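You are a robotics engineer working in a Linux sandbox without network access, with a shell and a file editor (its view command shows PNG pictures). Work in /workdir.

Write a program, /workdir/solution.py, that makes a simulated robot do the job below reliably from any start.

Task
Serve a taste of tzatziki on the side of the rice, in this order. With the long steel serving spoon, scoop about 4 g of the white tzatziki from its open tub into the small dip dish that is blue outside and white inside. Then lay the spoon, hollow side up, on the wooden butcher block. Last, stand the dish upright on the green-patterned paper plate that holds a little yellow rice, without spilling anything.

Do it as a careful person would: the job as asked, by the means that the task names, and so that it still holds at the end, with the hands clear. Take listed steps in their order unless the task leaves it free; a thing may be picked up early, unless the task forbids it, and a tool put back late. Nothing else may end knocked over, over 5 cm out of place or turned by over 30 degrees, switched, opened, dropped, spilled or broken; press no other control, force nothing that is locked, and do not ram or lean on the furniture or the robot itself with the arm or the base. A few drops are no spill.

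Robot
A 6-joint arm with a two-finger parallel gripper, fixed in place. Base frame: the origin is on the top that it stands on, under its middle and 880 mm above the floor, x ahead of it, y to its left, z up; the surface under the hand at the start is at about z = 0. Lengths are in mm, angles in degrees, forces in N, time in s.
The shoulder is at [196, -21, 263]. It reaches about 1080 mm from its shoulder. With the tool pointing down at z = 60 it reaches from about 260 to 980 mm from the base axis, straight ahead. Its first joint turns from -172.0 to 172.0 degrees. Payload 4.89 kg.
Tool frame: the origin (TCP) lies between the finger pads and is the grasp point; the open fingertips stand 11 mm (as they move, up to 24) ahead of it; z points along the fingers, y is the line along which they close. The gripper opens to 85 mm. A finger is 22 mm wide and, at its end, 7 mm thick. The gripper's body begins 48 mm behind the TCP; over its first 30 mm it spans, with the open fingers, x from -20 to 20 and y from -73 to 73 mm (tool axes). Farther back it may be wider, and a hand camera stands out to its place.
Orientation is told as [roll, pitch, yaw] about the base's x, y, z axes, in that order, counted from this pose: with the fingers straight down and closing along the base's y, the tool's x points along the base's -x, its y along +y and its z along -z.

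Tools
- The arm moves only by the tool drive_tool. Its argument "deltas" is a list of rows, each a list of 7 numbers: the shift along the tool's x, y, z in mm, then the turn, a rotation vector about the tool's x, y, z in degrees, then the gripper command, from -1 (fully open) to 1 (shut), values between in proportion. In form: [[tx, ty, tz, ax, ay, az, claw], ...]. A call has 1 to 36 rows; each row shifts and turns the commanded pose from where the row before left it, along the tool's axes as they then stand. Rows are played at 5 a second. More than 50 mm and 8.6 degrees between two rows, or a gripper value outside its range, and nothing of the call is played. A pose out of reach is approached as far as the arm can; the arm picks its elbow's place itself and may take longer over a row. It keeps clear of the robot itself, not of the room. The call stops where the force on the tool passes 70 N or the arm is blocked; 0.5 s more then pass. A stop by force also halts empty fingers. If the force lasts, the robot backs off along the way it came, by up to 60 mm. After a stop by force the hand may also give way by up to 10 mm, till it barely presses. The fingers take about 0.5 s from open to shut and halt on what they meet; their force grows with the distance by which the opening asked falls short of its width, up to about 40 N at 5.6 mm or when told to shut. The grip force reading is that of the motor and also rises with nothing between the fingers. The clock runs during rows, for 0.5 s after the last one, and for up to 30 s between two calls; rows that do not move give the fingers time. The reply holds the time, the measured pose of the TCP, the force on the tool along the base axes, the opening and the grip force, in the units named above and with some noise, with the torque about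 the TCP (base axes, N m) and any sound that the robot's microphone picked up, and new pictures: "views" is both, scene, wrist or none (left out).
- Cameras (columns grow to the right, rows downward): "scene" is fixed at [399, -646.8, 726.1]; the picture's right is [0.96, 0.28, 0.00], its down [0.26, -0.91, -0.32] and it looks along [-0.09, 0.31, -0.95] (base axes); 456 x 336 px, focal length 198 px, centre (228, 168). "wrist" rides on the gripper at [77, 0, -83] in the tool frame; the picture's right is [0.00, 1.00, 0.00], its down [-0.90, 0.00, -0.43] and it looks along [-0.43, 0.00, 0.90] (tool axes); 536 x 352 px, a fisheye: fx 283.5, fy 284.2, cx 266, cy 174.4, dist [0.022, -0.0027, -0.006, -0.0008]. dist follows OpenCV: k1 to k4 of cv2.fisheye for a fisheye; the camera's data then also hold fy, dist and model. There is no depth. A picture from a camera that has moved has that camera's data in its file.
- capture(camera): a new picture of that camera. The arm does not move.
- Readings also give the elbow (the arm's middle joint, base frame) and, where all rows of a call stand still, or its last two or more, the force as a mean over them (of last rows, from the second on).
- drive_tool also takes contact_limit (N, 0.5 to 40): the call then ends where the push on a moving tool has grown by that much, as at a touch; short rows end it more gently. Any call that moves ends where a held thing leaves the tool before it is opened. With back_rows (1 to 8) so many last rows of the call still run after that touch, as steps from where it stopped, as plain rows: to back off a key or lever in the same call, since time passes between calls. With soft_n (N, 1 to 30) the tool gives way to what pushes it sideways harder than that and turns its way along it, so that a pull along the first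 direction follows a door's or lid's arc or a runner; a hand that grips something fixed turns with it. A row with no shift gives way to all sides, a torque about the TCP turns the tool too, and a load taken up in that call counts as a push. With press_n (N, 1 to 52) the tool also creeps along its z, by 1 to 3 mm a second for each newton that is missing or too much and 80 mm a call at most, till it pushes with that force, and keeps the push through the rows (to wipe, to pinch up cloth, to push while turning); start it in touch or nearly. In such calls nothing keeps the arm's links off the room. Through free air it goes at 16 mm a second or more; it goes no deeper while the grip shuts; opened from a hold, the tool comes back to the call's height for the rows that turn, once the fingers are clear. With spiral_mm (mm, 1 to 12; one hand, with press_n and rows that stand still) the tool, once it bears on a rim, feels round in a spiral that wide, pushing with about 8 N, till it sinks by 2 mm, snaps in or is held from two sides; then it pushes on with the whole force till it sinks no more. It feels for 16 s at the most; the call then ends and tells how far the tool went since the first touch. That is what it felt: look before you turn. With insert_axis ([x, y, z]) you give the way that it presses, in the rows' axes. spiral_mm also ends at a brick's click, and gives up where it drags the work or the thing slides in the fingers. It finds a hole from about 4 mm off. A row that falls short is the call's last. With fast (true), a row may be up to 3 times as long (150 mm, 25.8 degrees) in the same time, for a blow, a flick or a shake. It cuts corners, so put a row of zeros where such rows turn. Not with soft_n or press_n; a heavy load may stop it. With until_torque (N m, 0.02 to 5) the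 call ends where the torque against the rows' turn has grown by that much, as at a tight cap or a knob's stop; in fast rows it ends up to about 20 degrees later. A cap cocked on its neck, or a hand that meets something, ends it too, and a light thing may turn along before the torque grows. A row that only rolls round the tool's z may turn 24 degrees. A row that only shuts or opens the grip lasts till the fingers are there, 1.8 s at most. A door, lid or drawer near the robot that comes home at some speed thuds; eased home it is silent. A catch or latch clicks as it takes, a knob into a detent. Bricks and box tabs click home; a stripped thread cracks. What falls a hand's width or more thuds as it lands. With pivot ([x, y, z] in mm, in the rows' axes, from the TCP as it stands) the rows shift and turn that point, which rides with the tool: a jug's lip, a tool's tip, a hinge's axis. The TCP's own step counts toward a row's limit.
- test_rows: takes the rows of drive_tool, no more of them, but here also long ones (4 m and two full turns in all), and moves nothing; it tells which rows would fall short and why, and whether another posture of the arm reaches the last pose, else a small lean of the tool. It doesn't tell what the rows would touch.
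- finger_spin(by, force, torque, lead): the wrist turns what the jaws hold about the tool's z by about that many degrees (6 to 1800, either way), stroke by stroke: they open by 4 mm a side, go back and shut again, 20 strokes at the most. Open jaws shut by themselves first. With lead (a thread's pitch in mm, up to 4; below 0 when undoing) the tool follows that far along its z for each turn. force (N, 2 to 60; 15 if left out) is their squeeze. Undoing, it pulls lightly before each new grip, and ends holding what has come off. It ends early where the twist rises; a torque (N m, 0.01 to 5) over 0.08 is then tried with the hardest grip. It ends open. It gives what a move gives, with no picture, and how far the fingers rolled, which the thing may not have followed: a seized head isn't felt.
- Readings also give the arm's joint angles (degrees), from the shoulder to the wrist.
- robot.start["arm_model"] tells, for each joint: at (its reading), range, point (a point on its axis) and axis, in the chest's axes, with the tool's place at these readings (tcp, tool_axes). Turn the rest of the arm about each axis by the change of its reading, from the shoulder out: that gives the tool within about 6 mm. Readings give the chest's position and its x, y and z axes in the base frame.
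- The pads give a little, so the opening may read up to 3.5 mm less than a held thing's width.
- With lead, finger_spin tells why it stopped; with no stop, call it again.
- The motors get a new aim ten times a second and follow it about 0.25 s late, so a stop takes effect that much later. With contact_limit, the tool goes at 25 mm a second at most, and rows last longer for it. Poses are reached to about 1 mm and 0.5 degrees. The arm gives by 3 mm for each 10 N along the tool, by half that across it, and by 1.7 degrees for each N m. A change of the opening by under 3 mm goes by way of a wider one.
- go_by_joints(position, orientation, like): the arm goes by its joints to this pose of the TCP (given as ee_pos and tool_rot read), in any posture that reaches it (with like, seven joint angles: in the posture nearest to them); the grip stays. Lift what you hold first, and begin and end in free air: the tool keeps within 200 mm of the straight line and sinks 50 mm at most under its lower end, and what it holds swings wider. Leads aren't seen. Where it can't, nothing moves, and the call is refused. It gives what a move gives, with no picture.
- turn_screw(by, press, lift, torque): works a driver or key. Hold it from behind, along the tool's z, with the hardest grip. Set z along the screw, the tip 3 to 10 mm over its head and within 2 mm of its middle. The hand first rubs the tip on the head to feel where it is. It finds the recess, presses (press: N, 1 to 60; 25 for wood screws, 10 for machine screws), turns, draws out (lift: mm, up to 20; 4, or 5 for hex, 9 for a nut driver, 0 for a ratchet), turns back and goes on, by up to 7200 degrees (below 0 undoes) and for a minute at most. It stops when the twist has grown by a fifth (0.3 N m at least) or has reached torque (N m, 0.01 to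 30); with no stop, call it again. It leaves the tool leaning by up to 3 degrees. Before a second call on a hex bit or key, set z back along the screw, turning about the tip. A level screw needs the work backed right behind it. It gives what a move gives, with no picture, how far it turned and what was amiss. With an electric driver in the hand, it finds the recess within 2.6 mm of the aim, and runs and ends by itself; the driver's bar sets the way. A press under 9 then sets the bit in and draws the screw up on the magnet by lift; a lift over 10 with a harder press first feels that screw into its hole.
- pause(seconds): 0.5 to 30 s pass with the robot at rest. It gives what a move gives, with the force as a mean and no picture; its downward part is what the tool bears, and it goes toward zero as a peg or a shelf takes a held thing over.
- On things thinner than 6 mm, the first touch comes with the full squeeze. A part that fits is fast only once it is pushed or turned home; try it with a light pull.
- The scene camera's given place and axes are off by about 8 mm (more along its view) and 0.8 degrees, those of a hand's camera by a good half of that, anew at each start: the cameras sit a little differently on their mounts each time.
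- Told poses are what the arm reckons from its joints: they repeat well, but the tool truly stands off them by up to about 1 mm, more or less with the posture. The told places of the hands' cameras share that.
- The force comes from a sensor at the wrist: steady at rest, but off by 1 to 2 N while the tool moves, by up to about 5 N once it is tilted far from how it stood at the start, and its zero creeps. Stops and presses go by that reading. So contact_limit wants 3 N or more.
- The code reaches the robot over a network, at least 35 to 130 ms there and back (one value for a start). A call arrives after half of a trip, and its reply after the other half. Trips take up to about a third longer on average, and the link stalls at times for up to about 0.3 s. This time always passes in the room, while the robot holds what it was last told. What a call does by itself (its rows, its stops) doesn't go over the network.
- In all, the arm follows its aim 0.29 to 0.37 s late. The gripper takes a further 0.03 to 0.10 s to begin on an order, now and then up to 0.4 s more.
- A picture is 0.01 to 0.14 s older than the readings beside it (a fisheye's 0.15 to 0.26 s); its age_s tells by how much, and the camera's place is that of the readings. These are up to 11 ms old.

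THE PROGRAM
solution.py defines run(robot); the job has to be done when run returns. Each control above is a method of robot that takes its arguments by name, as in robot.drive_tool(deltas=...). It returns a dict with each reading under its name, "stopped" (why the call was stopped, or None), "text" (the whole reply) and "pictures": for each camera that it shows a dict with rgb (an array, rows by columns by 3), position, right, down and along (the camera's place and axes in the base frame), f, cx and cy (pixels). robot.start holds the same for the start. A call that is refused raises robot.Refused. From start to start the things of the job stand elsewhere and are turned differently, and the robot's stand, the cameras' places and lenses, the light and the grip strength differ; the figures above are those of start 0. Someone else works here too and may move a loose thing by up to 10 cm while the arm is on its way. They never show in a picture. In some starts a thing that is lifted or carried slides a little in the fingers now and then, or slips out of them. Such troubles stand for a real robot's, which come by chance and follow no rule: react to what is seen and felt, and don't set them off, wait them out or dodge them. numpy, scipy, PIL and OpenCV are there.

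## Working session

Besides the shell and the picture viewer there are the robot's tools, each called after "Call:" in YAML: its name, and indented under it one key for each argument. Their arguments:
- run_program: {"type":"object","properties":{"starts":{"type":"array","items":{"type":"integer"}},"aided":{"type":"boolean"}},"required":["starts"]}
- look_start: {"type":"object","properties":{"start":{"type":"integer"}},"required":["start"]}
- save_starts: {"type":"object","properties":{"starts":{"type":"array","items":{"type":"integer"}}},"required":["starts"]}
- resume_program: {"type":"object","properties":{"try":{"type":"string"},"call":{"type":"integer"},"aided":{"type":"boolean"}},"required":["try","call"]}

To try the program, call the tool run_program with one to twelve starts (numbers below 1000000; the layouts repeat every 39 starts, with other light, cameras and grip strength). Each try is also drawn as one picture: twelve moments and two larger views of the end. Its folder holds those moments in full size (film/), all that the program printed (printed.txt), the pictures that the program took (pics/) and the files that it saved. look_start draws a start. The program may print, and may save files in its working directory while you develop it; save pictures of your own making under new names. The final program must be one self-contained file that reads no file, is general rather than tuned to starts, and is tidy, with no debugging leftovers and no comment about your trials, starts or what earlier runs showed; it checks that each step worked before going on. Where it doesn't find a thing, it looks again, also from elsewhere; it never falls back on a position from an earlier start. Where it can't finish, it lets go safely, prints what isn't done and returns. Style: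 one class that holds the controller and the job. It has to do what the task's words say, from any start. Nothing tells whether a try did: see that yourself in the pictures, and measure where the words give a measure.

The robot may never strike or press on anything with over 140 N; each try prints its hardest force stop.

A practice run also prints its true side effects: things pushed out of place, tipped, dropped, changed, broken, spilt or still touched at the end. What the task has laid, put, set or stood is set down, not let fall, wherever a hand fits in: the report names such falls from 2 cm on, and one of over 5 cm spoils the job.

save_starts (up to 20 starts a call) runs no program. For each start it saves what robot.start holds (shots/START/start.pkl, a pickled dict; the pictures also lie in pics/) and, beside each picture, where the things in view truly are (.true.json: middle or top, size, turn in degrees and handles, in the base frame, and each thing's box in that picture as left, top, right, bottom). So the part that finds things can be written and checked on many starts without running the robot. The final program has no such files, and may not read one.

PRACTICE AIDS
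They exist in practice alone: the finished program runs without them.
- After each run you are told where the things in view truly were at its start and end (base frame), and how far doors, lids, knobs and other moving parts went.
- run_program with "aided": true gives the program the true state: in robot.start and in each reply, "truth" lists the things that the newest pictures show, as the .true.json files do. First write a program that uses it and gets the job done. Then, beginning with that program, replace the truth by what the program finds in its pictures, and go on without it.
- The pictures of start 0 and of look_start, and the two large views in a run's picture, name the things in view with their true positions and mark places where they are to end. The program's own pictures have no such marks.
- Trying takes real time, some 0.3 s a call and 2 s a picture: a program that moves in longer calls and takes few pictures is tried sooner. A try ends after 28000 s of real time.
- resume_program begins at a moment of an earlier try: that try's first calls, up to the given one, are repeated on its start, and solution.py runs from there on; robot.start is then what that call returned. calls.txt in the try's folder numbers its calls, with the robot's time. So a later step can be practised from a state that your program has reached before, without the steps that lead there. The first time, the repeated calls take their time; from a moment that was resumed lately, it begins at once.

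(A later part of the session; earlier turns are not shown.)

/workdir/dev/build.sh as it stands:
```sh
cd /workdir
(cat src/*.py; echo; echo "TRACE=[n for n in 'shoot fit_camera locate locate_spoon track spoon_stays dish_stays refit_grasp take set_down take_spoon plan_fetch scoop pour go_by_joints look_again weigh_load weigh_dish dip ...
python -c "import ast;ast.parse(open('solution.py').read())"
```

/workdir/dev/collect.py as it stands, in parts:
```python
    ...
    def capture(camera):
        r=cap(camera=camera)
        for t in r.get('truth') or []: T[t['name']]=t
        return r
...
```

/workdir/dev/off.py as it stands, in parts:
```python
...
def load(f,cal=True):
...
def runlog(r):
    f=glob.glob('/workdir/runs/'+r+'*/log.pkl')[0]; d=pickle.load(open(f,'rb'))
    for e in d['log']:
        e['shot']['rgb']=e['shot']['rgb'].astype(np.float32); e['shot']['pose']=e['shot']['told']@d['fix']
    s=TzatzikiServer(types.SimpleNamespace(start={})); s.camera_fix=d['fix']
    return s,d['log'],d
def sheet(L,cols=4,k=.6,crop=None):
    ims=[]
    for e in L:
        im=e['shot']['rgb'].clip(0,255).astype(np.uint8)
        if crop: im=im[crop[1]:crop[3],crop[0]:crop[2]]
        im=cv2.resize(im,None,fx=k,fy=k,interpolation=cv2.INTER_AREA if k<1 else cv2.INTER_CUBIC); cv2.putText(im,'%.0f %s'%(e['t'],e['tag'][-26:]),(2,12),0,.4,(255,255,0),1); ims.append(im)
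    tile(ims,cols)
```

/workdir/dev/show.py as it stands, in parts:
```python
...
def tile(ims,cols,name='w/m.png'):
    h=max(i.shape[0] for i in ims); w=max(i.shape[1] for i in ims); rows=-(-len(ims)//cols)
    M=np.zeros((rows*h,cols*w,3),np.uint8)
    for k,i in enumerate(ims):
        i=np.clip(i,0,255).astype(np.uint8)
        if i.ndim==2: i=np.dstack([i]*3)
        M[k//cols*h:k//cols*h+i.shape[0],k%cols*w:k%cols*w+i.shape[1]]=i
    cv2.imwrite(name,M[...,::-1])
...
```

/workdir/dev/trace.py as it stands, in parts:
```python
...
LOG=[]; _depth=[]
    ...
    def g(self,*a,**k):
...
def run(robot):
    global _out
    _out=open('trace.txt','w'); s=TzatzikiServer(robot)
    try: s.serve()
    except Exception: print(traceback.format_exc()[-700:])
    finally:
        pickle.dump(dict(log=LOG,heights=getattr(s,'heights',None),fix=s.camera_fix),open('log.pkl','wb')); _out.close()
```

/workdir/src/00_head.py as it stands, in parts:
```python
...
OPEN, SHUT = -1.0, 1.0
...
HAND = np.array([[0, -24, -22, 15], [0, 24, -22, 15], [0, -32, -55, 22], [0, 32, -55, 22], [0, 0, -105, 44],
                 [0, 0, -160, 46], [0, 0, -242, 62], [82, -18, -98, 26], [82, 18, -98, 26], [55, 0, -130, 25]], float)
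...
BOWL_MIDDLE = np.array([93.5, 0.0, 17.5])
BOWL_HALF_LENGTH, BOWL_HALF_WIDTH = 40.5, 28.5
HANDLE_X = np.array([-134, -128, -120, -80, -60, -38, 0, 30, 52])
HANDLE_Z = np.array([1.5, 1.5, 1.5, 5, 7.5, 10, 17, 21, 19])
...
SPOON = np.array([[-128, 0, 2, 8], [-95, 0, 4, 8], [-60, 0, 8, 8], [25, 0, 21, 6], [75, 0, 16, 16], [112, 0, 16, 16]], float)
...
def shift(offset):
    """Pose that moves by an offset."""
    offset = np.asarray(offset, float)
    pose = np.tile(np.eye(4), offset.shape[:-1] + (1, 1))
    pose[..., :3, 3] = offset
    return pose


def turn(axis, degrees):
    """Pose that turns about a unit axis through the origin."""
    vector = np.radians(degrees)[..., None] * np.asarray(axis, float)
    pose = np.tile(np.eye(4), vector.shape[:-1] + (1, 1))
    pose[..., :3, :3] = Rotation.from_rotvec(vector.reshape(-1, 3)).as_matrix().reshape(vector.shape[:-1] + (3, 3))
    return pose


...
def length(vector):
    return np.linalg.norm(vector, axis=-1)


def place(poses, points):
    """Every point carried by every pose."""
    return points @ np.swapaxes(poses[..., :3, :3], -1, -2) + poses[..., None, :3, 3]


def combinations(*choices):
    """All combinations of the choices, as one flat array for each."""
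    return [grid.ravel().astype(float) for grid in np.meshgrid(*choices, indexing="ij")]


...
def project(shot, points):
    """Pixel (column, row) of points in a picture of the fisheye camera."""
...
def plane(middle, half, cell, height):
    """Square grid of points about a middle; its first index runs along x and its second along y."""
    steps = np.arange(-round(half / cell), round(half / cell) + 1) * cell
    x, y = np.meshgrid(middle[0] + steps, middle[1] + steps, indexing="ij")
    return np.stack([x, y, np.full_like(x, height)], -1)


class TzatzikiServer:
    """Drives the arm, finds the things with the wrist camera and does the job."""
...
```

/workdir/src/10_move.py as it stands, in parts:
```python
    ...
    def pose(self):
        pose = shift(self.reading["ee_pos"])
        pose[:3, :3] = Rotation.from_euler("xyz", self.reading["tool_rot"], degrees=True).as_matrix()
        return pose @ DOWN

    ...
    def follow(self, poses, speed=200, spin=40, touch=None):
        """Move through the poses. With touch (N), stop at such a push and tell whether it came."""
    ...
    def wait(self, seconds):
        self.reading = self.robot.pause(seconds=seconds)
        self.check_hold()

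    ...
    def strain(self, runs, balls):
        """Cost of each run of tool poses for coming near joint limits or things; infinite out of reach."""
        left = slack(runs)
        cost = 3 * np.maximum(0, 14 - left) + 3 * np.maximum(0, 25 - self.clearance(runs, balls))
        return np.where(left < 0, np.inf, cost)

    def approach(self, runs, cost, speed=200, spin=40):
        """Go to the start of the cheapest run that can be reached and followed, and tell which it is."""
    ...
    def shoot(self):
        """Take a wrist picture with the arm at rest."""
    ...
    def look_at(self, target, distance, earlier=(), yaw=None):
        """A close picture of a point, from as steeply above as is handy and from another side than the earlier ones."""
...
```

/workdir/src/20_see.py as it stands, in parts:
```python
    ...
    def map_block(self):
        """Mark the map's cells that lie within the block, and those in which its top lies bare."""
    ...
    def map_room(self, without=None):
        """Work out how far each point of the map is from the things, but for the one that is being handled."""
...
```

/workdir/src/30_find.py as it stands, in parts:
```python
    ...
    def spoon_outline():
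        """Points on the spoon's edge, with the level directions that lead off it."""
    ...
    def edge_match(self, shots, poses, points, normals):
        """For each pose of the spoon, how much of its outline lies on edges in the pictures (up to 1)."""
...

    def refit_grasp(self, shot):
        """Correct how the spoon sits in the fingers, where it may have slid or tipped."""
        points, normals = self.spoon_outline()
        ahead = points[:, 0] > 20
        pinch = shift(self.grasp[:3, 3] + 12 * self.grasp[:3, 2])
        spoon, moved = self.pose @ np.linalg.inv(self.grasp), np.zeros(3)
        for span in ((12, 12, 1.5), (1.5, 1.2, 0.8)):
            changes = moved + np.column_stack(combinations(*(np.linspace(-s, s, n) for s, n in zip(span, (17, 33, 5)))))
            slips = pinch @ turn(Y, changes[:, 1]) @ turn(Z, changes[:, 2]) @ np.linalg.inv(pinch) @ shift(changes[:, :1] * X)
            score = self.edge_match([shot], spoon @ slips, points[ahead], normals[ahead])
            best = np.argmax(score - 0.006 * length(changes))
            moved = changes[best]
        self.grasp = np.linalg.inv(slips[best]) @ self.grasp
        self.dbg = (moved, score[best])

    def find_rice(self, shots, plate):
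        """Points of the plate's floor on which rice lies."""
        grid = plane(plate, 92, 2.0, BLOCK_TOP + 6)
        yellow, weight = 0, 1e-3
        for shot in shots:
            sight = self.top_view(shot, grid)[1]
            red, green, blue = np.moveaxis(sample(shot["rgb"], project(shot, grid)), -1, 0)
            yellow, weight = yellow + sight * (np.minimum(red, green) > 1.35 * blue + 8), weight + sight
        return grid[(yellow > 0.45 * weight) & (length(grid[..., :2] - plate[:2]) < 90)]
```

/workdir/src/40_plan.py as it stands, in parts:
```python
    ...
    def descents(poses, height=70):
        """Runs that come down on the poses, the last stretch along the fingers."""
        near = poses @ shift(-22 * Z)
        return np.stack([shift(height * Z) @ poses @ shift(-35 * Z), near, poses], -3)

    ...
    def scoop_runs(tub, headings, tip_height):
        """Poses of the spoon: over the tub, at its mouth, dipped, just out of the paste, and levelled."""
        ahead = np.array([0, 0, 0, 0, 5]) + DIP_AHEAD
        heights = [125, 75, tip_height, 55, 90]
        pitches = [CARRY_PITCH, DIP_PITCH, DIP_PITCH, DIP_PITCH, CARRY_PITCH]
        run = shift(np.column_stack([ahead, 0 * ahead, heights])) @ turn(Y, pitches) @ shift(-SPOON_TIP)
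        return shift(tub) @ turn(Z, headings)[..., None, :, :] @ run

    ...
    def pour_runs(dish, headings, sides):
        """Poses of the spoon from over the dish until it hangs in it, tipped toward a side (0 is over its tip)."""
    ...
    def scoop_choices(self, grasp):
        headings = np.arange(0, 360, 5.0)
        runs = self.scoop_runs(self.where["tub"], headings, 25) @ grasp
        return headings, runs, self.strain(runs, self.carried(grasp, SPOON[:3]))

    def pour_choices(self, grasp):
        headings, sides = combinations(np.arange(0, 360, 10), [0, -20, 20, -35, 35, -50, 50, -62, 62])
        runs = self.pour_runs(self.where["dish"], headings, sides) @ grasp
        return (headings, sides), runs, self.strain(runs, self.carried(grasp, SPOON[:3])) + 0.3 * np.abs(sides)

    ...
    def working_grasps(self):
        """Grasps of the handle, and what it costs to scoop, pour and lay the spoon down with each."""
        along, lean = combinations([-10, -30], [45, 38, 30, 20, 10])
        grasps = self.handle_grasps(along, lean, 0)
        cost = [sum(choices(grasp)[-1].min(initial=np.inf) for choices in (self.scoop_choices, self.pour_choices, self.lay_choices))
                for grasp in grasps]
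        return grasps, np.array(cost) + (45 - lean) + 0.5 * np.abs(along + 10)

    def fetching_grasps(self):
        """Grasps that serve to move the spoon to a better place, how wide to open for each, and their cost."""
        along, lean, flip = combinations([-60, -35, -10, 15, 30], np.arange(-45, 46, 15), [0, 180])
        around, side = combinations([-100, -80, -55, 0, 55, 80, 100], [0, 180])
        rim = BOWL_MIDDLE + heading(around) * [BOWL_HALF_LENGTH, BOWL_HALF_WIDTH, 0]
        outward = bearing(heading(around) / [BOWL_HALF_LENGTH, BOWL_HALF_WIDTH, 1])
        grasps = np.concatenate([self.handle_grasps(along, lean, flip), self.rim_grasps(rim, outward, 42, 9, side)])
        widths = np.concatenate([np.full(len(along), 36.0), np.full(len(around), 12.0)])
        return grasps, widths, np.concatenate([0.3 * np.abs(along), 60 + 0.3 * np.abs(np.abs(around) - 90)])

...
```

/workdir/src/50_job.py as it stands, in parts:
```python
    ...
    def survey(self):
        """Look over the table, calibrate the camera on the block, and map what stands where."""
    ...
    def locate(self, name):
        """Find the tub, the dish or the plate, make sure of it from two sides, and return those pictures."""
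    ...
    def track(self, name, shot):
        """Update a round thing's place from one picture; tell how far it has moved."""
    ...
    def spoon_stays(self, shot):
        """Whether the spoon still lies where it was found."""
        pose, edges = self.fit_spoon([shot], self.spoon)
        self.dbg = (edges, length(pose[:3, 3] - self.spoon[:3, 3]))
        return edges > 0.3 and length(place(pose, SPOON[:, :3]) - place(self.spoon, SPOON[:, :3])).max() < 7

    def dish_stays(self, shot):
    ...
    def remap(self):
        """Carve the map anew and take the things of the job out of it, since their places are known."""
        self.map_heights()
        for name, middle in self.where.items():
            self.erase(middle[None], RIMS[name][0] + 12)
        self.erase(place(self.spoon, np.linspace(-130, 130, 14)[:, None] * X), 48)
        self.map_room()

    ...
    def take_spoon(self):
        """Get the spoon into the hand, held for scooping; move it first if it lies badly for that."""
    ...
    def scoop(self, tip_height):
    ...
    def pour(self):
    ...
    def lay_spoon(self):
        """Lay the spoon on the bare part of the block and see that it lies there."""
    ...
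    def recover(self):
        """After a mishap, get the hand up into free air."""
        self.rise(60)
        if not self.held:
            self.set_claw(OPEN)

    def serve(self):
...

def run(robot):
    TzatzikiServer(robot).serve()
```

View /workdir/w/m.png

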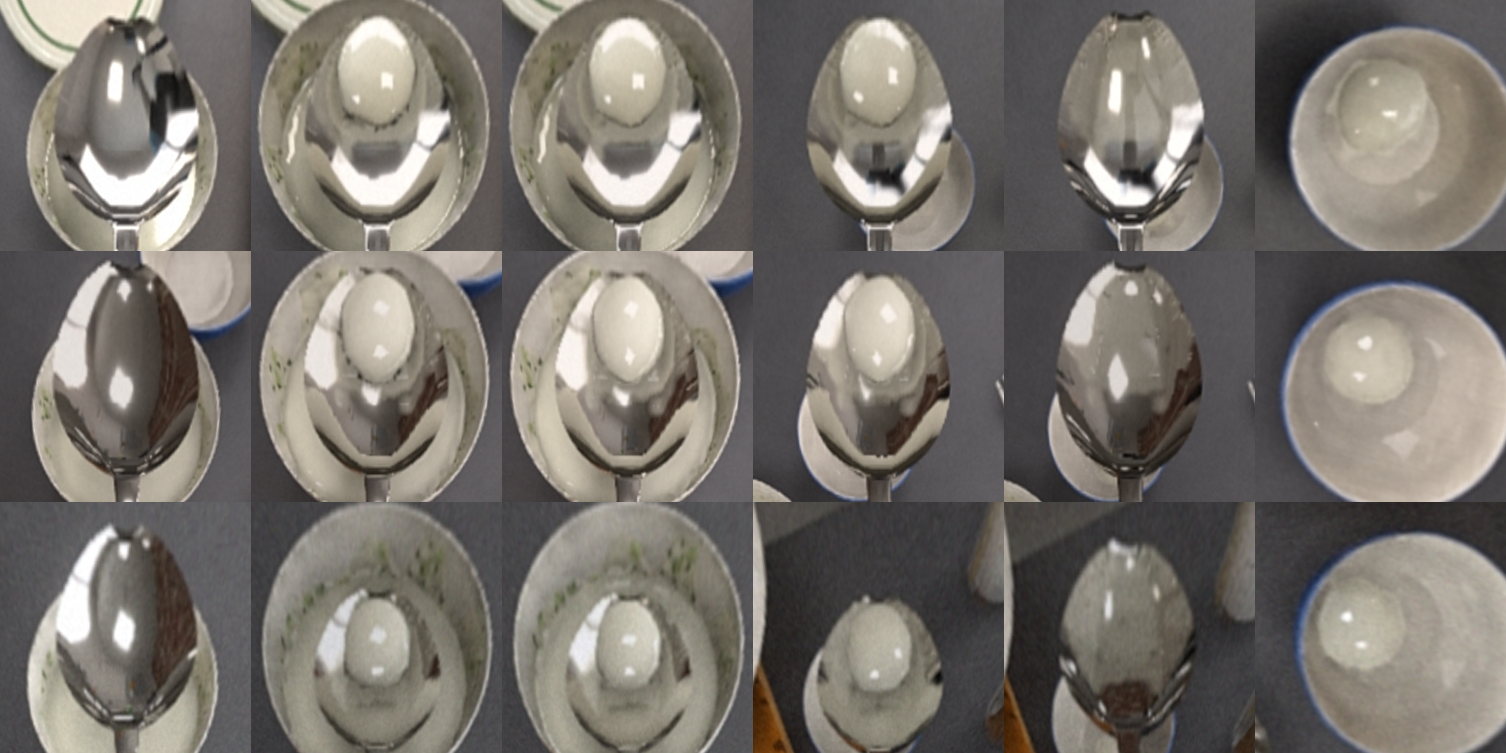

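```bash
cd /workdir
python - <<'E'
s=open('dev/trace.py').read()
s=s.replace("    try: s.serve()\n","""    try:
        if 'RESUME' in globals(): restore(s,*RESUME); job(s)
        else: s.serve()
""")
s=s.replace("def run(robot):","""def restore(s,r,t):
    d=pickle.load(open('/workdir/runs/%s/log.pkl'%r,'rb')); s.camera_fix=d['fix']
    for e in d['log']: e['shot']['rgb']=e['shot']['rgb'].astype(np.float32); e['shot']['pose']=e['shot']['told']@d['fix']
    s.shots=[e['shot'] for e in d['log'] if e['t']<=t and not e['held'] and not e['tag'].endswith('take')]
    e=[e for e in d['log'] if e['t']>t+.2][0]
    s.where,s.spoon,s.grasp,s.held=e['where'],e['spoon'],e['grasp'],e['held']; s.claw=SHUT if s.held else OPEN
    s.map_block(); s.remap()
def run(robot):""")
open('dev/trace.py','w').write(s)
s=open('src/40_plan.py').read()
s=s.replace("combinations([-10, -30], [45, 38, 30, 20, 10])","combinations([BALANCE, 0], [45, 38, 30, 20, 10])")
s=s.replace("0.5 * np.abs(along + 10)","2 * np.abs(along - BALANCE)")
s=s.replace("[-60, -35, -10, 15, 30], np.arange(-45, 46, 15)","[-50, -25, 0, BALANCE, 32], np.arange(-45, 46, 15)")
s=s.replace("0.3 * np.abs(along), 60","0.6 * np.abs(along - BALANCE), 60")
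open('src/40_plan.py','w').write(s)
s=open('src/00_head.py').read()
s=s.replace("HANDLE_X = ","BALANCE = 20.0\nHANDLE_X = ")
open('src/00_head.py','w').write(s)
s=open('src/30_find.py').read()
a=s.index('    def refit_grasp'); b=s.index('    def find_rice')
s=s[:a]+'''    def refit_grasp(self, shot):
        """Correct how the spoon sits in the fingers, where it may have slid or tipped."""
        points, normals = self.spoon_outline()
        ahead = points[:, 0] > 30
        pinch = shift(self.grasp[:3, 3] + 12 * self.grasp[:3, 2])
        spoon, moved = self.pose @ np.linalg.inv(self.grasp), np.zeros(3)
        for spans, counts in (((15, 36, 2), (21, 91, 5)), ((2, 1.5, 0.8), (17, 21, 7))):
            changes = moved + np.column_stack(combinations(*(np.linspace(-s, s, n) for s, n in zip(spans, counts))))
            slips = pinch @ turn(Y, changes[:, 1]) @ turn(Z, changes[:, 2]) @ np.linalg.inv(pinch) @ shift(changes[:, :1] * X)
            score = self.edge_match([shot], spoon @ slips, points[ahead], normals[ahead])
            best = np.argmax(score - 0.03 * np.log1p(length(changes * [1, 0.3, 1])))
            moved = changes[best]
        self.grasp = np.linalg.inv(slips[best]) @ self.grasp
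        self.dbg = (moved, score[best])

'''+s[b:]
open('src/30_find.py','w').write(s)
s=open('src/50_job.py').read()
s=s.replace('''        self.dbg = (edges, length(pose[:3, 3] - self.spoon[:3, 3]))
        return edges > 0.3 and length(place(pose, SPOON[:, :3]) - place(self.spoon, SPOON[:, :3])).max() < 7
''','''        moved = length((pose - self.spoon) @ np.append(BOWL_MIDDLE, 1))
        self.dbg = (edges, moved)
        return edges > 0.33 and moved < 6
''')
open('src/50_job.py','w').write(s)
E
grep -n " 8[5-7]\.[0-9] s" runs/028_start42/calls.txt; grep -n " 8[3-5]\.[0-9] s" runs/028_start2/calls.txt
cat > /tmp/x.py <<'E'
RESUME=('028_start42',86.9)
def job(s):
    s.locate_spoon=lambda:None
    s.take_spoon(); s.scoop(31); s.refit_grasp(s.shoot()); s.pour(); s.refit_grasp(s.shoot())
    print([t for t in s.robot.capture(camera='wrist').get('truth',[])])
    s.lay_spoon()
E
sh dev/build.sh /tmp/x.py
```

```text
53:53 86.9 s drive_tool
54:54 87.0 s capture
52:52 83.2 s test_rows
53:53 84.9 s drive_tool
54:54 85.0 s capture
```

Call:
resume_program:
  try: "028_start42"
  call: 54
  aided: true

```text
start 42: the program ran to its end; ended at 87 s after 0 calls; force stops 0; side effects: none; picture: runs/029_start42/film.png
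truly, at the start (base frame, mm): serving spoon middle [1013.0, -268.0, 11.0], turned -13.0 degrees; tzatziki tub middle [1081.0, 174.0, 34.0], turned -109.0 degrees; dip dish middle [908.0, 321.0, 15.0], turned 91.0 degrees; butcher block middle [549.0, 172.0, 30.0], turned 0.0 degrees; paper plate middle [580.0, 295.0, 73.0], turned 0.0 degrees; pita wedge middle [500.0, 160.0, 91.0]; kefta kebab middle [384.0, 69.0, 105.0], turned -19.0 degrees; kefta kebab middle [400.0, 99.0, 105.0], turned -20.0 degrees; kefta kebab middle [407.0, 135.0, 106.0], turned -20.0 degrees; serving platter middle [387.0, 116.0, 73.0], turned 0.0 degrees; pita wedge middle [448.0, 202.0, 91.0]; kefta kebab middle [345.0, 100.0, 93.0], turned -110.0 degrees; kefta kebab middle [316.0, 127.0, 93.0], turned -110.0 degrees; pita wedge middle [415.0, 237.0, 89.0]
truly, at the end (base frame, mm): serving spoon middle [1013.0, -268.0, 11.0], turned -13.0 degrees; tzatziki tub middle [1081.0, 174.0, 34.0], turned -109.0 degrees; dip dish middle [908.0, 321.0, 15.0], turned 91.0 degrees; butcher block middle [549.0, 172.0, 30.0], turned 0.0 degrees; paper plate middle [580.0, 295.0, 73.0], turned 0.0 degrees; tzatziki tub lid middle [985.0, -50.0, 5.0], turned 0.0 degrees; plastic fork middle [1160.0, 10.0, 6.0], turned 84.0 degrees
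UME' in globals(): restore(s,*RESUME); job(s)
                                                  ~~~^^^
  File "solution.py", line 1042, in job
    s.take_spoon(); s.scoop(31); s.refit_grasp(s.shoot()); s.pour(); s.refit_grasp(s.shoot())
    ~~~~~~~~~~~~^^
  File "solution.py", line 1063, in g
    r=f(self,*a,**k)
  File "solution.py", line 917, in take_spoon
    grasp, width, better = self.plan_fetch(self.spoon, grasps, cost)
                           ~~~~~~~~~~~~~~~^^^^^^^^^^^^^^^^^^^^^^^^^^
  File "solution.py", line 1063, in g
    r=f(self,*a,**k)
  File "solution.py", line 741, in plan_fetch
    raise RuntimeError("the spoon lies out of reach")
RuntimeError: the spoon lies out of reach
```

```bash
cd /workdir; cat >> dev/off.py <<'E'
_t=open('/workdir/dev/trace.py').read(); exec(_t[_t.index('def restore'):_t.index('def run(')])
def state(r,t):
    s=TzatzikiServer(types.SimpleNamespace(start={})); restore(s,r,t); return s
E
cat > /tmp/a.py <<'E'
exec(open('dev/off.py').read())
for r,t in(('028_start42',86.9),('028_start2',84.9),('028_start39',91.7),('028_start43',89.8)):
    s=state(r,t); G,c=s.working_grasps(); print(r,c,s.strain(s.descents(s.spoon@G),HAND[2:]))
    for f in(s.scoop_choices,s.pour_choices,s.lay_choices): print([round(f(g)[-1].min(),0) for g in G])
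E
python /tmp/a.py | sed 's/np.float64//g'
```

```text
028_start42 [inf inf inf inf inf inf inf inf inf inf] [36.5  34.41 32.77   inf   inf 35.84 33.72 32.07 31.08   inf]
[(inf), (inf), (inf), (inf), (inf), (inf), (inf), (inf), (inf), (inf)]
[(98.0), (118.0), (129.0), (146.0), (165.0), (48.0), (73.0), (94.0), (120.0), (164.0)]
[(10.0), (10.0), (10.0), (10.0), (10.0), (10.0), (10.0), (10.0), (10.0), (10.0)]
028_start2 [ 31.68  44.1   64.58  81.09  77.16  58.6   82.34  95.49 122.12 122.28] [0. 0. 0. 0. 0. 0. 0. 0. 0. 0.]
[(0.0), (0.0), (10.0), (22.0), (20.0), (0.0), (0.0), (2.0), (21.0), (19.0)]
[(32.0), (37.0), (39.0), (34.0), (22.0), (19.0), (35.0), (39.0), (36.0), (28.0)]
[(0.0), (0.0), (0.0), (0.0), (0.0), (0.0), (0.0), (0.0), (0.0), (0.0)]
028_start39 [ 22.8   55.69    inf    inf    inf  51.91  63.41 104.1     inf    inf] [inf inf inf inf inf inf inf inf inf inf]
[(0.0), (0.0), (0.0), (0.0), (3.0), (0.0), (0.0), (0.0), (0.0), (2.0)]
[(21.0), (47.0), (inf), (inf), (inf), (10.0), (15.0), (48.0), (inf), (inf)]
[(1.0), (1.0), (1.0), (1.0), (1.0), (1.0), (1.0), (1.0), (1.0), (1.0)]
028_start43 [18.16 25.16 46.47   inf   inf 58.16 65.16 73.16   inf   inf] [inf inf inf inf inf inf inf inf inf inf]
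[(0.0), (0.0), (0.0), (inf), (inf), (0.0), (0.0), (0.0), (inf), (inf)]
[(6.0), (6.0), (19.0), (98.0), (inf), (6.0), (6.0), (6.0), (50.0), (inf)]
[(12.0), (12.0), (12.0), (12.0), (12.0), (12.0), (12.0), (12.0), (12.0), (12.0)]
```

```bash
cd /workdir; python - <<'E'
s=open('src/40_plan.py').read()
s=s.replace("combinations([BALANCE, 0], [45, 38, 30, 20, 10])","combinations([BALANCE, 0, -25], [60, 52, 44, 32, 15])")
s=s.replace("+ (45 - lean) +","+ np.abs(lean - 52) +")
open('src/40_plan.py','w').write(s)
E
python /tmp/a.py | sed 's/np.float64//g' | grep -v '^\[(' ; sh dev/build.sh /tmp/x.py
```

```text
028_start42 [ 47.92  89.08    inf    inf    inf  65.06  72.71    inf    inf    inf 115.06 105.98 138.51    inf    inf] [  inf 39.23 36.17 33.11   inf   inf 38.61 35.5  32.4    inf 41.84 37.79 34.61 31.47 30.12]
028_start2 [ 24.62  23.51  40.63  64.89  87.31  60.01  55.    66.6   98.42 127.94 103.66 102.02 113.   134.3  179.36] [ 76.17   0.     0.     0.     0.    93.85  14.84   0.     0.     0.   131.56  59.07   5.26   0.     0.  ]
028_start39 [ 19.91  11.91  40.37 167.12    inf  59.91  51.91  59.91  91.99    inf 109.91 101.91 109.91 134.65    inf] [inf inf inf inf inf inf inf inf inf inf inf inf inf inf inf]
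028_start43 [ 26.16  18.16  26.16  51.47    inf  70.39  58.16  66.16  78.16    inf 120.98 108.66 116.16 128.16    inf] [inf inf inf inf inf inf inf inf inf inf inf inf inf inf inf]
```

Call:
resume_program:
  try: "028_start42"
  call: 53
  aided: true

```text
start 42: the program ran to its end; ended at 203 s after 63 calls; force stops 0; side effects: none; picture: runs/030_start42/film.png
truly, at the start (base frame, mm): serving spoon middle [1013.0, -268.0, 11.0], turned -13.0 degrees; tzatziki tub middle [1081.0, 174.0, 34.0], turned -109.0 degrees; dip dish middle [908.0, 321.0, 15.0], turned 91.0 degrees; butcher block middle [549.0, 172.0, 30.0], turned 0.0 degrees; paper plate middle [580.0, 295.0, 73.0], turned 0.0 degrees; pita wedge middle [500.0, 160.0, 91.0]; kefta kebab middle [384.0, 69.0, 105.0], turned -19.0 degrees; kefta kebab middle [400.0, 99.0, 105.0], turned -20.0 degrees; kefta kebab middle [407.0, 135.0, 106.0], turned -20.0 degrees; serving platter middle [387.0, 116.0, 73.0], turned 0.0 degrees; pita wedge middle [448.0, 202.0, 91.0]; kefta kebab middle [345.0, 100.0, 93.0], turned -110.0 degrees; kefta kebab middle [316.0, 127.0, 93.0], turned -110.0 degrees; pita wedge middle [415.0, 237.0, 89.0]
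truly, at the end (base frame, mm): serving spoon middle [653.0, 62.0, 71.0], turned -135.0 degrees; dip dish middle [908.0, 321.0, 15.0], turned 91.0 degrees; butcher block middle [549.0, 173.0, 30.0], turned 0.0 degrees; paper plate middle [580.0, 295.0, 73.0], turned 0.0 degrees; pita wedge middle [500.0, 160.0, 91.0]; pita wedge middle [448.0, 202.0, 91.0]; kefta kebab middle [407.0, 135.0, 106.0], turned -20.0 degrees; kefta kebab middle [400.0, 99.0, 105.0], turned -20.0 degrees; kefta kebab middle [384.0, 69.0, 105.0], turned -19.0 degrees; serving platter middle [387.0, 116.0, 73.0], turned 0.0 degrees; pita wedge middle [415.0, 237.0, 89.0]; paper bowl middle [786.0, 379.0, 81.0], turned 0.0 degrees; kefta kebab middle [345.0, 100.0, 93.0], turned -110.0 degrees; tzatziki tub lid middle [985.0, -50.0, 5.0], turned 0.0 degrees; kefta kebab middle [316.0, 127.0, 93.0], turned -110.0 degrees; pepper shaker middle [1015.0, 290.0, 44.0], turned 30.0 degrees
[{'name': 'serving spoon', 'centre': [861.0, 186.0, 91.0], 'size': [268.0, 57.0, 21.0], 'yaw': 31.0, 'tilt': 26, 'foot_top_z': [22.0, 160.0], 'handles': [[832.0, 169.0, 107.0]]}, {'name': 'tzatziki tub', 'centre': [1081.0, 174.0, 34.0], 'size': [110.0, 110.0, 67.0], 'yaw': -109.0, 'tilt': 0, 'foot_top_z': [0.0, 67.0]}, {'name': 'dip dish', 'centre': [908.0, 321.0, 15.0], 'size': [85.0, 83.0, 30.0], 'yaw': 91.0, 'tilt': 0, 'foot_top_z': [0.0, 30.0]}, {'name': 'butcher block', 'centre': [549.0, 172.0, 30.0], 'size': [602.0, 555.0, 60.0], 'yaw': 0.0, 'tilt': 0, 'foot_top_z': [0.0, 60.0]}, {'name': 'paper plate', 'centre': [580.0, 295.0, 73.0], 'size': [256.0, 256.0, 23.0], 'yaw': 0.0, 'tilt': 1, 'foot_top_z': [58.0, 88.0]}, {'name': 'pepper shaker', 'centre': [1015.0, 290.0, 44.0], 'size': [42.0, 42.0, 88.0], 'yaw':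 30.0, 'tilt': 0, 'foot_top_z': [0.0, 88.0]}, {'name': 'paper bowl', 'centre': [786.0, 379.0, 81.0], 'size': [179.0, 179.0, 42.0], 'yaw': 0.0, 'tilt': 0, 'foot_top_z': [60.0, 103.0]}, {'name': 'salt shaker', 'centre': [1025.0, 375.0, 44.0], 'size': [42.0, 42.0, 88.0], 'yaw': 0.0, 'tilt': 0, 'foot_top_z': [0.0, 88.0]}, {'name': 'tzatziki tub lid', 'centre': [985.0, -50.0, 5.0], 'size': [118.0, 118.0, 10.0], 'yaw': 0.0, 'tilt': 0, 'foot_top_z': [0.0, 10.0]}, {'name': 'pita wedge', 'centre': [500.0, 160.0, 91.0], 'corners': [[500.0, 215.0, 95.0], [448.0, 147.0, 85.0], [527.0, 113.0, 92.0], [533.0, 164.0, 95.0]], 'top_z': 103.0}, {'name': 'plastic fork', 'centre': [1160.0, 10.0, 6.0], 'size': [160.0, 24.0, 12.0], 'yaw': 84.0, 'tilt': 0, 'foot_top_z': [0.0, 12.0]}, {'name': 'pita wedge', 'centre': [448.0, 202.0, 91.0], 'corners': [[422.0, 251.0, 100.0], [411.0, 163.0, 84.0], [497.0, 179.0, 87.0], [477.0, 222.0, 93.0]], 'top_z': 107.0}, {'name': 'pita wedge', 'centre': [415.0, 237.0, 89.0], 'corners': [[437.0, 264.0, 94.0], [378.0, 275.0, 92.0], [395.0, 188.0, 84.0], [467.0, 225.0, 92.0]], 'top_z': 99.0}]
```

```bash
cd /workdir; cut -c1-150 runs/030_start42/trace.txt; cat > /tmp/a.py <<'E'
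exec(open('dev/off.py').read())
s,L,d=runlog('030'); sheet(L[:16],4,.55)
E
python /tmp/a.py
```

```text
86.9  plan_fetch () -> (<11 0 27|180>,36.00,<950 -180 0|15>)  w 85.2 
98.3   spoon_stays () -> True (0.63,3.93) w 36.0 
102.7   spoon_stays () -> True (0.59,2.20) w 36.0 
104.8   spoon_stays () -> True (0.54,3.74) w 36.0 
108.3  take (spoon,36.00) -> <1025 -271 28|167>  w 9.3 
119.5  set_down () ->   w 31.2 
130.2   spoon_stays () -> True (0.59,1.91) w 36.3 
134.5   spoon_stays () -> True (0.63,0.94) w 36.3 
136.7   spoon_stays () -> True (0.62,0.60) w 36.3 
140.2  take (spoon,36) -> <939 -183 26|15>  w 10.8 
142.0  refit_grasp () ->  ([0.0, 0.1, -0.3],0.57) w 10.8 
142.0 take_spoon () ->   w 10.8 
145.3  refit_grasp () ->  ([-0.8, 0.1, 0.0],0.65) w 10.8 
145.3  track (tub) -> 2.45 0.48 w 10.8 
160.3 scoop (31) ->   w 10.8 
160.3 refit_grasp () ->  ([-0.8, 6.9, -0.5],0.57) w 10.8 
165.4  refit_grasp () ->  ([-1.0, 1.5, 0.3],0.67) w 10.8 
165.4  track (dish) -> 0.68 0.36 w 10.8 
184.7  locate (dish) -> (,) 0.24 w 10.8 
184.7 pour () ->   w 10.8 
184.7 refit_grasp () ->  ([0.2, 6.6, 0.3],0.53) w 10.8 
191.7 refit_grasp () ->  ([7.5, 7.2, 0.0],0.57) w 10.5 
200.9 set_down () ->   w 32.4 
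```

View /workdir/w/m.png

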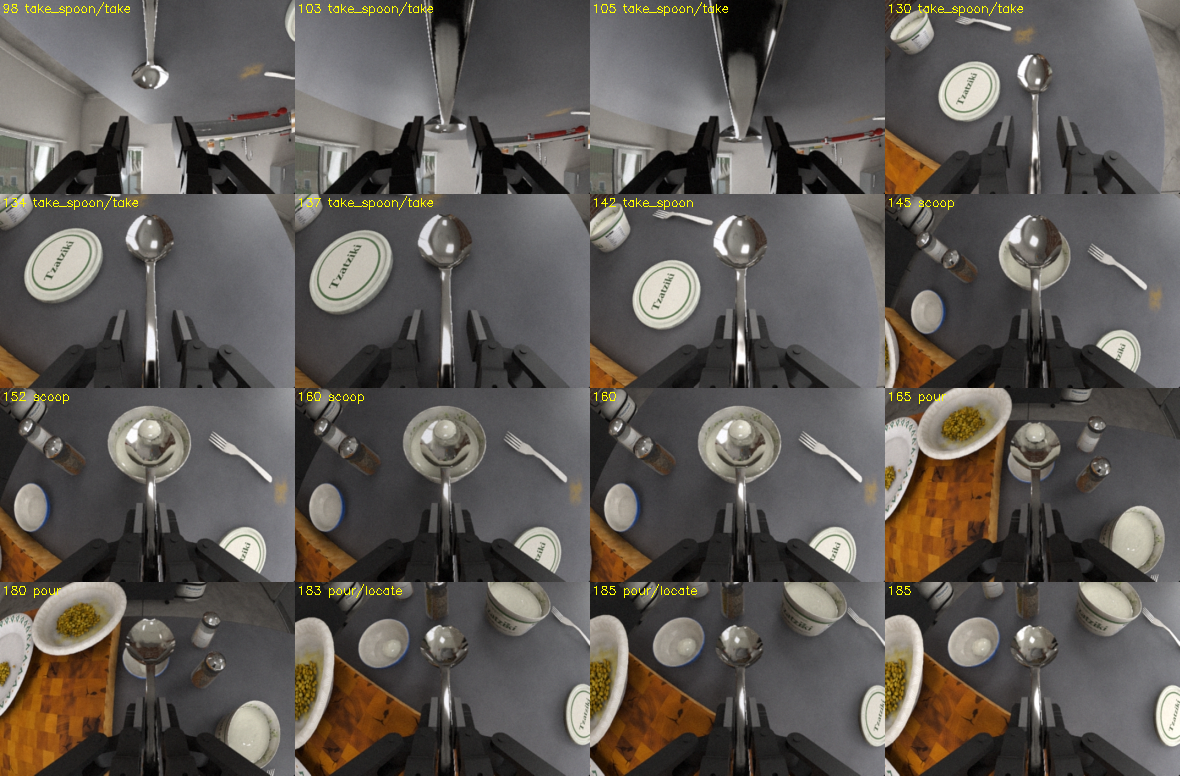

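```bash
cd /workdir; cat > /tmp/x.py <<'E'
import os,re
def serve(s):
    s.survey(); s.locate('tub'); s.where['dish']=np.array([500.,220,0])
    for _ in range(3):
        try: s.take_spoon(); break
        except RuntimeError: s.recover()
    m=re.search(r'start(\d+)',os.getcwd()); z0={2:30,41:32.5,80:35,119:37}.get(int(m.group(1)) if m else 0) or np.random.default_rng().uniform(30,37)
    print(os.getcwd(),z0)
    del s.where['dish']
    for k,spot in enumerate([(470,170),(550,170),(630,180),(470,260),(550,260)]):
        spot=np.array([*spot,0.]); s.map_room('tub'); H,R,c=s.scoop_choices(s.grasp); b=s.approach(R,c); sh=s.shoot(); s.refit_grasp(sh); s.track('tub',sh)
        for z in ([z0-5,z0] if k in(1,3) else [z0]):
            run=s.scoop_runs(s.where['tub'],H[b],z)@s.grasp
            s.follow(run[1],60); s.follow(run[2],40); s.follow(run[3:],50); s.wait(3); s.refit_grasp(s.shoot()); LOG[-1]['tag']='load %d %.1f'%(k,z)
        s.map_room(); s.where['dish']=spot; (H,S),R,c=s.pour_choices(s.grasp); del s.where['dish']; b=s.approach(R,c,110,25); s.refit_grasp(s.shoot()); LOG[-1]['tag']='carry %d'%k
        run=s.pour_runs(spot,H[b],S[b])@s.grasp; s.follow(run[1:],45,25); s.wait(4); s.follow(run[3::-1],70,35)
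        s.look_at(spot,230); LOG[-1]['tag']='dome %d %d %d'%(k,H[b],S[b]); LOG[-1]['spot']=spot
    s.look_at(np.array([550,215,0.]),300)
TzatzikiServer.serve=serve
E
sh dev/build.sh /tmp/x.py
```

```text
(no output)
```

Call:
run_program:
  starts: [2,41,80,119]

```text
start 2: the program ran to its end; ended at 339 s after 197 calls; force stops 0; side effects: spilled 8 ml or g; serving spoon is still touched; something was spilt; picture: runs/031_start2/film.png
truly, at the start (base frame, mm): serving spoon middle [582.0, 220.0, 11.0], turned 82.0 degrees; tzatziki tub middle [393.0, -134.0, 34.0], turned 83.0 degrees; dip dish middle [224.0, -381.0, 15.0], turned 30.0 degrees; butcher block middle [801.0, -222.0, 30.0], turned 180.0 degrees; paper plate middle [770.0, -345.0, 73.0], turned 180.0 degrees; pepper shaker middle [335.0, -340.0, 44.0], turned -150.0 degrees; paper bowl middle [564.0, -429.0, 81.0], turned -180.0 degrees; salt shaker middle [325.0, -425.0, 44.0], turned 180.0 degrees; tzatziki tub lid middle [365.0, 0.0, 5.0], turned 180.0 degrees
truly, at the end (base frame, mm): serving spoon middle [743.0, 179.0, 103.0], turned 136.0 degrees; tzatziki tub middle [393.0, -134.0, 34.0], turned 83.0 degrees; dip dish middle [224.0, -381.0, 15.0], turned 30.0 degrees; butcher block middle [801.0, -222.0, 30.0], turned 180.0 degrees; paper plate middle [770.0, -345.0, 73.0], turned 180.0 degrees; kefta kebab middle [950.0, -149.0, 105.0], turned 160.0 degrees; pita wedge middle [850.0, -210.0, 91.0]; serving platter middle [963.0, -166.0, 73.0], turned -180.0 degrees; kefta kebab middle [943.0, -185.0, 106.0], turned 160.0 degrees; tzatziki tub lid middle [365.0, 0.0, 5.0], turned 180.0 degrees
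/workdir/runs/031_start2 30

start 41: the program ran to its end; ended at 259 s after 152 calls; force stops 0; side effects: spilled 8 ml or g; serving spoon is still touched; something was spilt; picture: runs/031_start41/film.png
truly, at the start (base frame, mm): serving spoon middle [582.0, 220.0, 11.0], turned 82.0 degrees; tzatziki tub middle [393.0, -134.0, 34.0], turned 83.0 degrees; dip dish middle [224.0, -381.0, 15.0], turned 30.0 degrees; butcher block middle [801.0, -222.0, 30.0], turned 180.0 degrees; paper plate middle [770.0, -345.0, 73.0], turned 180.0 degrees; salt shaker middle [325.0, -425.0, 44.0], turned 180.0 degrees; paper bowl middle [564.0, -429.0, 81.0], turned -180.0 degrees; pepper shaker middle [335.0, -340.0, 44.0], turned -150.0 degrees
truly, at the end (base frame, mm): serving spoon middle [661.0, 303.0, 168.0], turned 165.0 degrees; tzatziki tub middle [393.0, -134.0, 34.0], turned 83.0 degrees; dip dish middle [224.0, -381.0, 15.0], turned 30.0 degrees; butcher block middle [801.0, -222.0, 30.0], turned 180.0 degrees; paper plate middle [770.0, -345.0, 73.0], turned 180.0 degrees; tzatziki tub lid middle [365.0, 0.0, 5.0], turned 180.0 degrees
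/workdir/runs/031_start41 32.5

start 80: the program ran to its end; ended at 316 s after 185 calls; force stops 0; side effects: serving spoon tipped; serving spoon is still touched; picture: runs/031_start80/film.png
truly, at the start (base frame, mm): serving spoon middle [582.0, 220.0, 11.0], turned 82.0 degrees; tzatziki tub middle [393.0, -134.0, 34.0], turned 83.0 degrees; dip dish middle [224.0, -381.0, 15.0], turned 30.0 degrees; butcher block middle [801.0, -222.0, 30.0], turned 180.0 degrees; paper plate middle [770.0, -345.0, 73.0], turned 180.0 degrees; salt shaker middle [325.0, -425.0, 44.0], turned 180.0 degrees; pepper shaker middle [335.0, -340.0, 44.0], turned -150.0 degrees; paper bowl middle [564.0, -429.0, 81.0], turned -180.0 degrees; olive oil bottle middle [-100.0, -430.0, 144.0], turned -170.0 degrees
truly, at the end (base frame, mm): serving spoon middle [548.0, 99.0, 197.0], turned -176.0 degrees; tzatziki tub middle [379.0, -144.0, 34.0], turned 89.0 degrees; dip dish middle [224.0, -381.0, 15.0], turned 30.0 degrees; butcher block middle [801.0, -223.0, 30.0], turned 180.0 degrees; paper plate middle [770.0, -345.0, 73.0], turned 180.0 degrees; tzatziki tub lid middle [365.0, 0.0, 5.0], turned 180.0 degrees; plastic fork middle [190.0, -60.0, 6.0], turned -96.0 degrees
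/workdir/runs/031_start80 35

start 119: the program ran to its end; ended at 192 s after 107 calls; force stops 0; side effects: serving spoon was dropped, not set down; serving spoon was let fall 8 cm into its place; picture: runs/031_start119/film.png
truly, at the start (base frame, mm): serving spoon middle [582.0, 220.0, 11.0], turned 82.0 degrees; tzatziki tub middle [393.0, -134.0, 34.0], turned 83.0 degrees; dip dish middle [224.0, -381.0, 15.0], turned 30.0 degrees; butcher block middle [801.0, -222.0, 30.0], turned 180.0 degrees; paper plate middle [770.0, -345.0, 73.0], turned 180.0 degrees; salt shaker middle [325.0, -425.0, 44.0], turned 180.0 degrees; pepper shaker middle [335.0, -340.0, 44.0], turned -150.0 degrees; lid middle [-100.0, -430.0, 282.0], turned -170.0 degrees; paper bowl middle [564.0, -429.0, 81.0], turned -180.0 degrees; olive oil bottle middle [-100.0, -430.0, 144.0], turned -170.0 degrees
truly, at the end (base frame, mm): serving spoon middle [733.0, 69.0, 51.0], turned 137.0 degrees; tzatziki tub middle [393.0, -134.0, 34.0], turned 83.0 degrees; dip dish middle [224.0, -381.0, 15.0], turned 30.0 degrees; butcher block middle [801.0, -223.0, 30.0], turned 180.0 degrees; paper plate middle [770.0, -345.0, 73.0], turned 180.0 degrees; tzatziki tub lid middle [365.0, 0.0, 5.0], turned 180.0 degrees; pita wedge middle [850.0, -210.0, 91.0]; kefta kebab middle [966.0, -119.0, 105.0], turned 161.0 degrees; kefta kebab middle [950.0, -149.0, 105.0], turned 160.0 degrees; serving platter middle [963.0, -166.0, 73.0], turned -180.0 degrees; kefta kebab middle [943.0, -185.0, 106.0], turned 160.0 degrees; kefta kebab middle [1005.0, -150.0, 93.0], turned 70.0 degrees; pita wedge middle [902.0, -252.0, 91.0]
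/workdir/runs/031_start119 37
Traceback (most recent call last):
  File "solution.py", line 1098, in run
    else: s.serve()
          ~~~~~~~^^
  File "solution.py", line 1054, in serve
    run=s.pour_runs(spot,H[b],S[b])@s.grasp; s.follow(run[1:],45,25); s.wait(4); s.follow(run[3::-1],70,35)
                                                                                 ~~~~~~~~^^^^^^^^^^^^^^^^^^
  File "solution.py", line 199, in follow
    self.check_hold()
    ~~~~~~~~~~~~~~~^^
  File "solution.py", line 219, in check_hold
    raise RuntimeError(f"the {name} slipped out of the fingers")
RuntimeError: the spoon slipped out of the fingers
```

```bash
cd /workdir; for k in 2 41 80 119; do echo "== $k"; grep -E 'refit|take |!!|track' runs/031_start$k/trace.txt | sed 's/refit_grasp () -> //' | tr '\n' ';' | tr -s ' '; echo; done; cat > /tmp/a.py <<'E'
exec(open('dev/off.py').read())
ims=[]
for r in('031_start2','031_start41','031_start80','031_start119'):
    s,L,d=runlog(r); row=[]
    for e in L:
        if e['tag'][:4] in('load','carr'):
            sp=e['tool']@np.linalg.inv(e['grasp']); g=plane([100,0],40,.6,14); P=place(sp,g.reshape(-1,3)).reshape(g.shape)
        elif 'spot' in e: P=plane(e['spot'],40,.6,4)[::-1,::-1]
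        else: continue
        if e['tag'][:4]=='carr': continue
        im=cv2.remap(e['shot']['rgb'],project(e['shot'],P).astype(np.float32),None,cv2.INTER_CUBIC)[::-1,::-1].clip(0,255).astype(np.uint8).copy(); cv2.putText(im,e['tag'],(2,10),0,.38,(255,255,0),1); row.append(im)
    ims+=row+[0*row[0]]*(12-len(row))
tile(ims,12)
E
python /tmp/a.py
```

```text
== 2
80.9 take !! RuntimeError('the spoon is not where it was seen');80.9 take_spoon !! RuntimeError('the spoon is not where it was seen');139.1 take (spoon,36) -> <634 210 26|76> w 9.3 ;140.8 ([0.5, 0.1, 1.3],0.50) w 9.3 ;145.2 ([0.0, 0.6, 0.3],0.53) w 9.3 ;145.2 track (tub) -> 0.25 0.48 w 9.3 ;154.9 ([0.2, -1.8, -0.3],0.50) w 9.3 ;159.6 ([0.0, 0.0, 0.0],0.46) w 9.3 ;177.6 ([0.0, 0.1, 0.0],0.48) w 9.3 ;177.6 track (tub) -> 0.62 0.43 w 9.3 ;187.4 ([0.0, -0.2, 0.3],0.48) w 8.7 ;196.9 ([0.0, -0.2, 0.0],0.47) w 8.7 ;201.9 ([3.2, 4.4, 1.7],0.48) w 8.7 ;219.7 ([-0.2, -0.8, -0.3],0.54) w 8.7 ;219.7 track (tub) -> 0.51 0.39 w 8.7 ;229.2 ([-1.5, 3.8, -2.5],0.51) w 8.7 ;234.6 ([1.2, 0.8, 0.0],0.47) w 8.7 ;252.8 ([-0.2, 1.0, -0.3],0.48) w 8.7 ;256.9 track (tub) -> inf w 8.7 ;267.9 ([1.0, -5.5, 2.3],0.54) w 8.7 ;277.6 ([0.0, -1.8, 0.0],0.47) w 8.7 ;283.2 ([-0.5, 9.3, -1.0],0.43) w 8.7 ;301.2 ([0.0, 1.3, -1.0],0.48) w 8.7 ;305.9 track (tub) -> inf w 8.7 ;317.8 ([0.8, -2.2, 0.5],0.48) w 8.7 ;323.4 ([5.5, 3.7, -0.3],0.47) w 8.7 ;
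== 41
79.1 take (spoon,36) -> <583 237 28|82> w 8.9 ;80.7 ([0.5, 0.3, -0.7],0.47) w 8.9 ;84.7 ([0.0, -0.4, -0.3],0.71) w 8.9 ;84.7 track (tub) -> 0.77 0.42 w 8.9 ;93.8 ([-0.2, 1.3, 0.3],0.65) w 8.9 ;98.4 ([0.2, -0.6, 0.0],0.58) w 8.9 ;114.4 ([-0.2, -0.2, 0.3],0.68) w 8.9 ;114.4 track (tub) -> 0.20 0.44 w 8.9 ;123.8 ([0.0, 0.1, -0.3],0.64) w 8.9 ;133.2 ([-0.2, -0.3, 0.0],0.63) w 8.9 ;138.3 ([0.2, 0.0, 0.3],0.60) w 8.9 ;155.6 ([0.0, 0.4, -0.3],0.63) w 8.9 ;155.6 track (tub) -> 0.29 0.40 w 8.9 ;164.9 ([0.0, -0.2, 0.3],0.63) w 8.9 ;170.5 ([-0.5, -0.3, 0.0],0.58) w 8.9 ;187.9 ([0.0, 0.1, 0.0],0.64) w 8.9 ;187.9 track (tub) -> 0.53 0.39 w 8.9 ;197.2 ([-0.2, 0.3, 0.0],0.62) w 8.9 ;206.6 ([0.5, -0.3, -0.3],0.60) w 8.9 ;212.2 ([-0.5, -0.2, 0.3],0.60) w 8.9 ;228.9 ([0.2, 0.1, 0.0],0.64) w 8.9 ;228.9 track (tub) -> 0.93 0.40 w 8.9 ;238.2 ([-0.2, 0.4, -0.3],0.65) w 8.9 ;244.0 ([0.0, -0.9, 0.3],0.57) w 8.9 ;
== 80
78.0 take !! RuntimeError('the spoon is not where it was seen');78.0 take_spoon !! RuntimeError('the spoon is not where it was seen');134.0 take (spoon,36) -> <546 274 28|89> w 8.8 ;135.6 ([3.0, 1.8, 2.0],0.52) w 8.8 ;139.3 ([1.2, 0.9, 0.3],0.55) w 8.8 ;139.3 track (tub) -> 1.07 0.40 w 8.8 ;148.3 ([-2.2, -1.5, -1.0],0.60) w 8.8 ;152.6 ([1.0, 1.8, 1.0],0.44) w 8.8 ;169.4 ([0.0, -0.5, 0.3],0.55) w 8.5 ;169.4 track (tub) -> 0.47 0.44 w 8.5 ;178.9 ([-0.2, -2.2, -1.0],0.56) w 8.5 ;188.1 ([3.5, -17.5, -2.8],0.60) w 8.5 ;192.6 ([9.5, 32.9, 2.8],0.45) w 8.5 ;210.4 ([-0.2, -0.9, 0.3],0.46) w 8.5 ;210.4 track (tub) -> 0.22 0.40 w 8.5 ;219.6 ([-5.8, -17.0, -2.0],0.53) w 8.5 ;224.5 ([7.8, 5.3, -2.8],0.33) w 3.2 ;242.0 ([-9.5, -13.9, 0.0],0.61) w 2.9 ;242.0 track (tub) -> 0.11 0.39 w 2.9 ;251.7 ([-0.5, 0.3, -1.5],0.59) w 2.9 ;260.7 ([0.2, 0.3, 0.0],0.60) w 2.9 ;266.3 ([1.2, -1.4, 0.3],0.35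) w 2.9 ;284.4 ([9.0, -16.9, 0.0],0.63) w 2.3 ;284.4 track (tub) -> 3.32 0.50 w 2.3 ;294.0 ([-1.2, -3.9, -1.5],0.67) w 2.0 ;300.7 ([-0.2, 0.5, -1.5],0.31) w 2.0 ;
== 119
86.1 take (spoon,36) -> <585 237 28|82> w 8.8 ;87.8 ([1.0, 6.8, 0.0],0.51) w 8.8 ;92.0 ([0.2, -0.8, 0.0],0.63) w 8.8 ;92.0 track (tub) -> 0.28 0.41 w 8.8 ;101.3 ([0.8, 0.4, -0.3],0.58) w 8.8 ;106.4 ([9.2, 4.8, 0.3],0.52) w 8.8 ;123.7 ([0.0, 0.0, 0.0],0.57) w 8.8 ;123.7 track (tub) -> 0.55 0.48 w 8.8 ;133.4 ([1.0, 3.8, -0.3],0.57) w 8.8 ;142.7 ([0.2, -0.9, 0.5],0.54) w 8.8 ;147.8 ([1.0, 4.4, 0.0],0.50) w 8.8 ;165.9 ([-10.8, 7.6, -0.3],0.58) w 8.4 ;165.9 track (tub) -> 0.56 0.39 w 8.4 ;175.2 ([0.0, 0.6, -0.3],0.60) w 8.4 ;180.8 ([-0.5, -0.4, 0.0],0.47) w 8.4 ;
```

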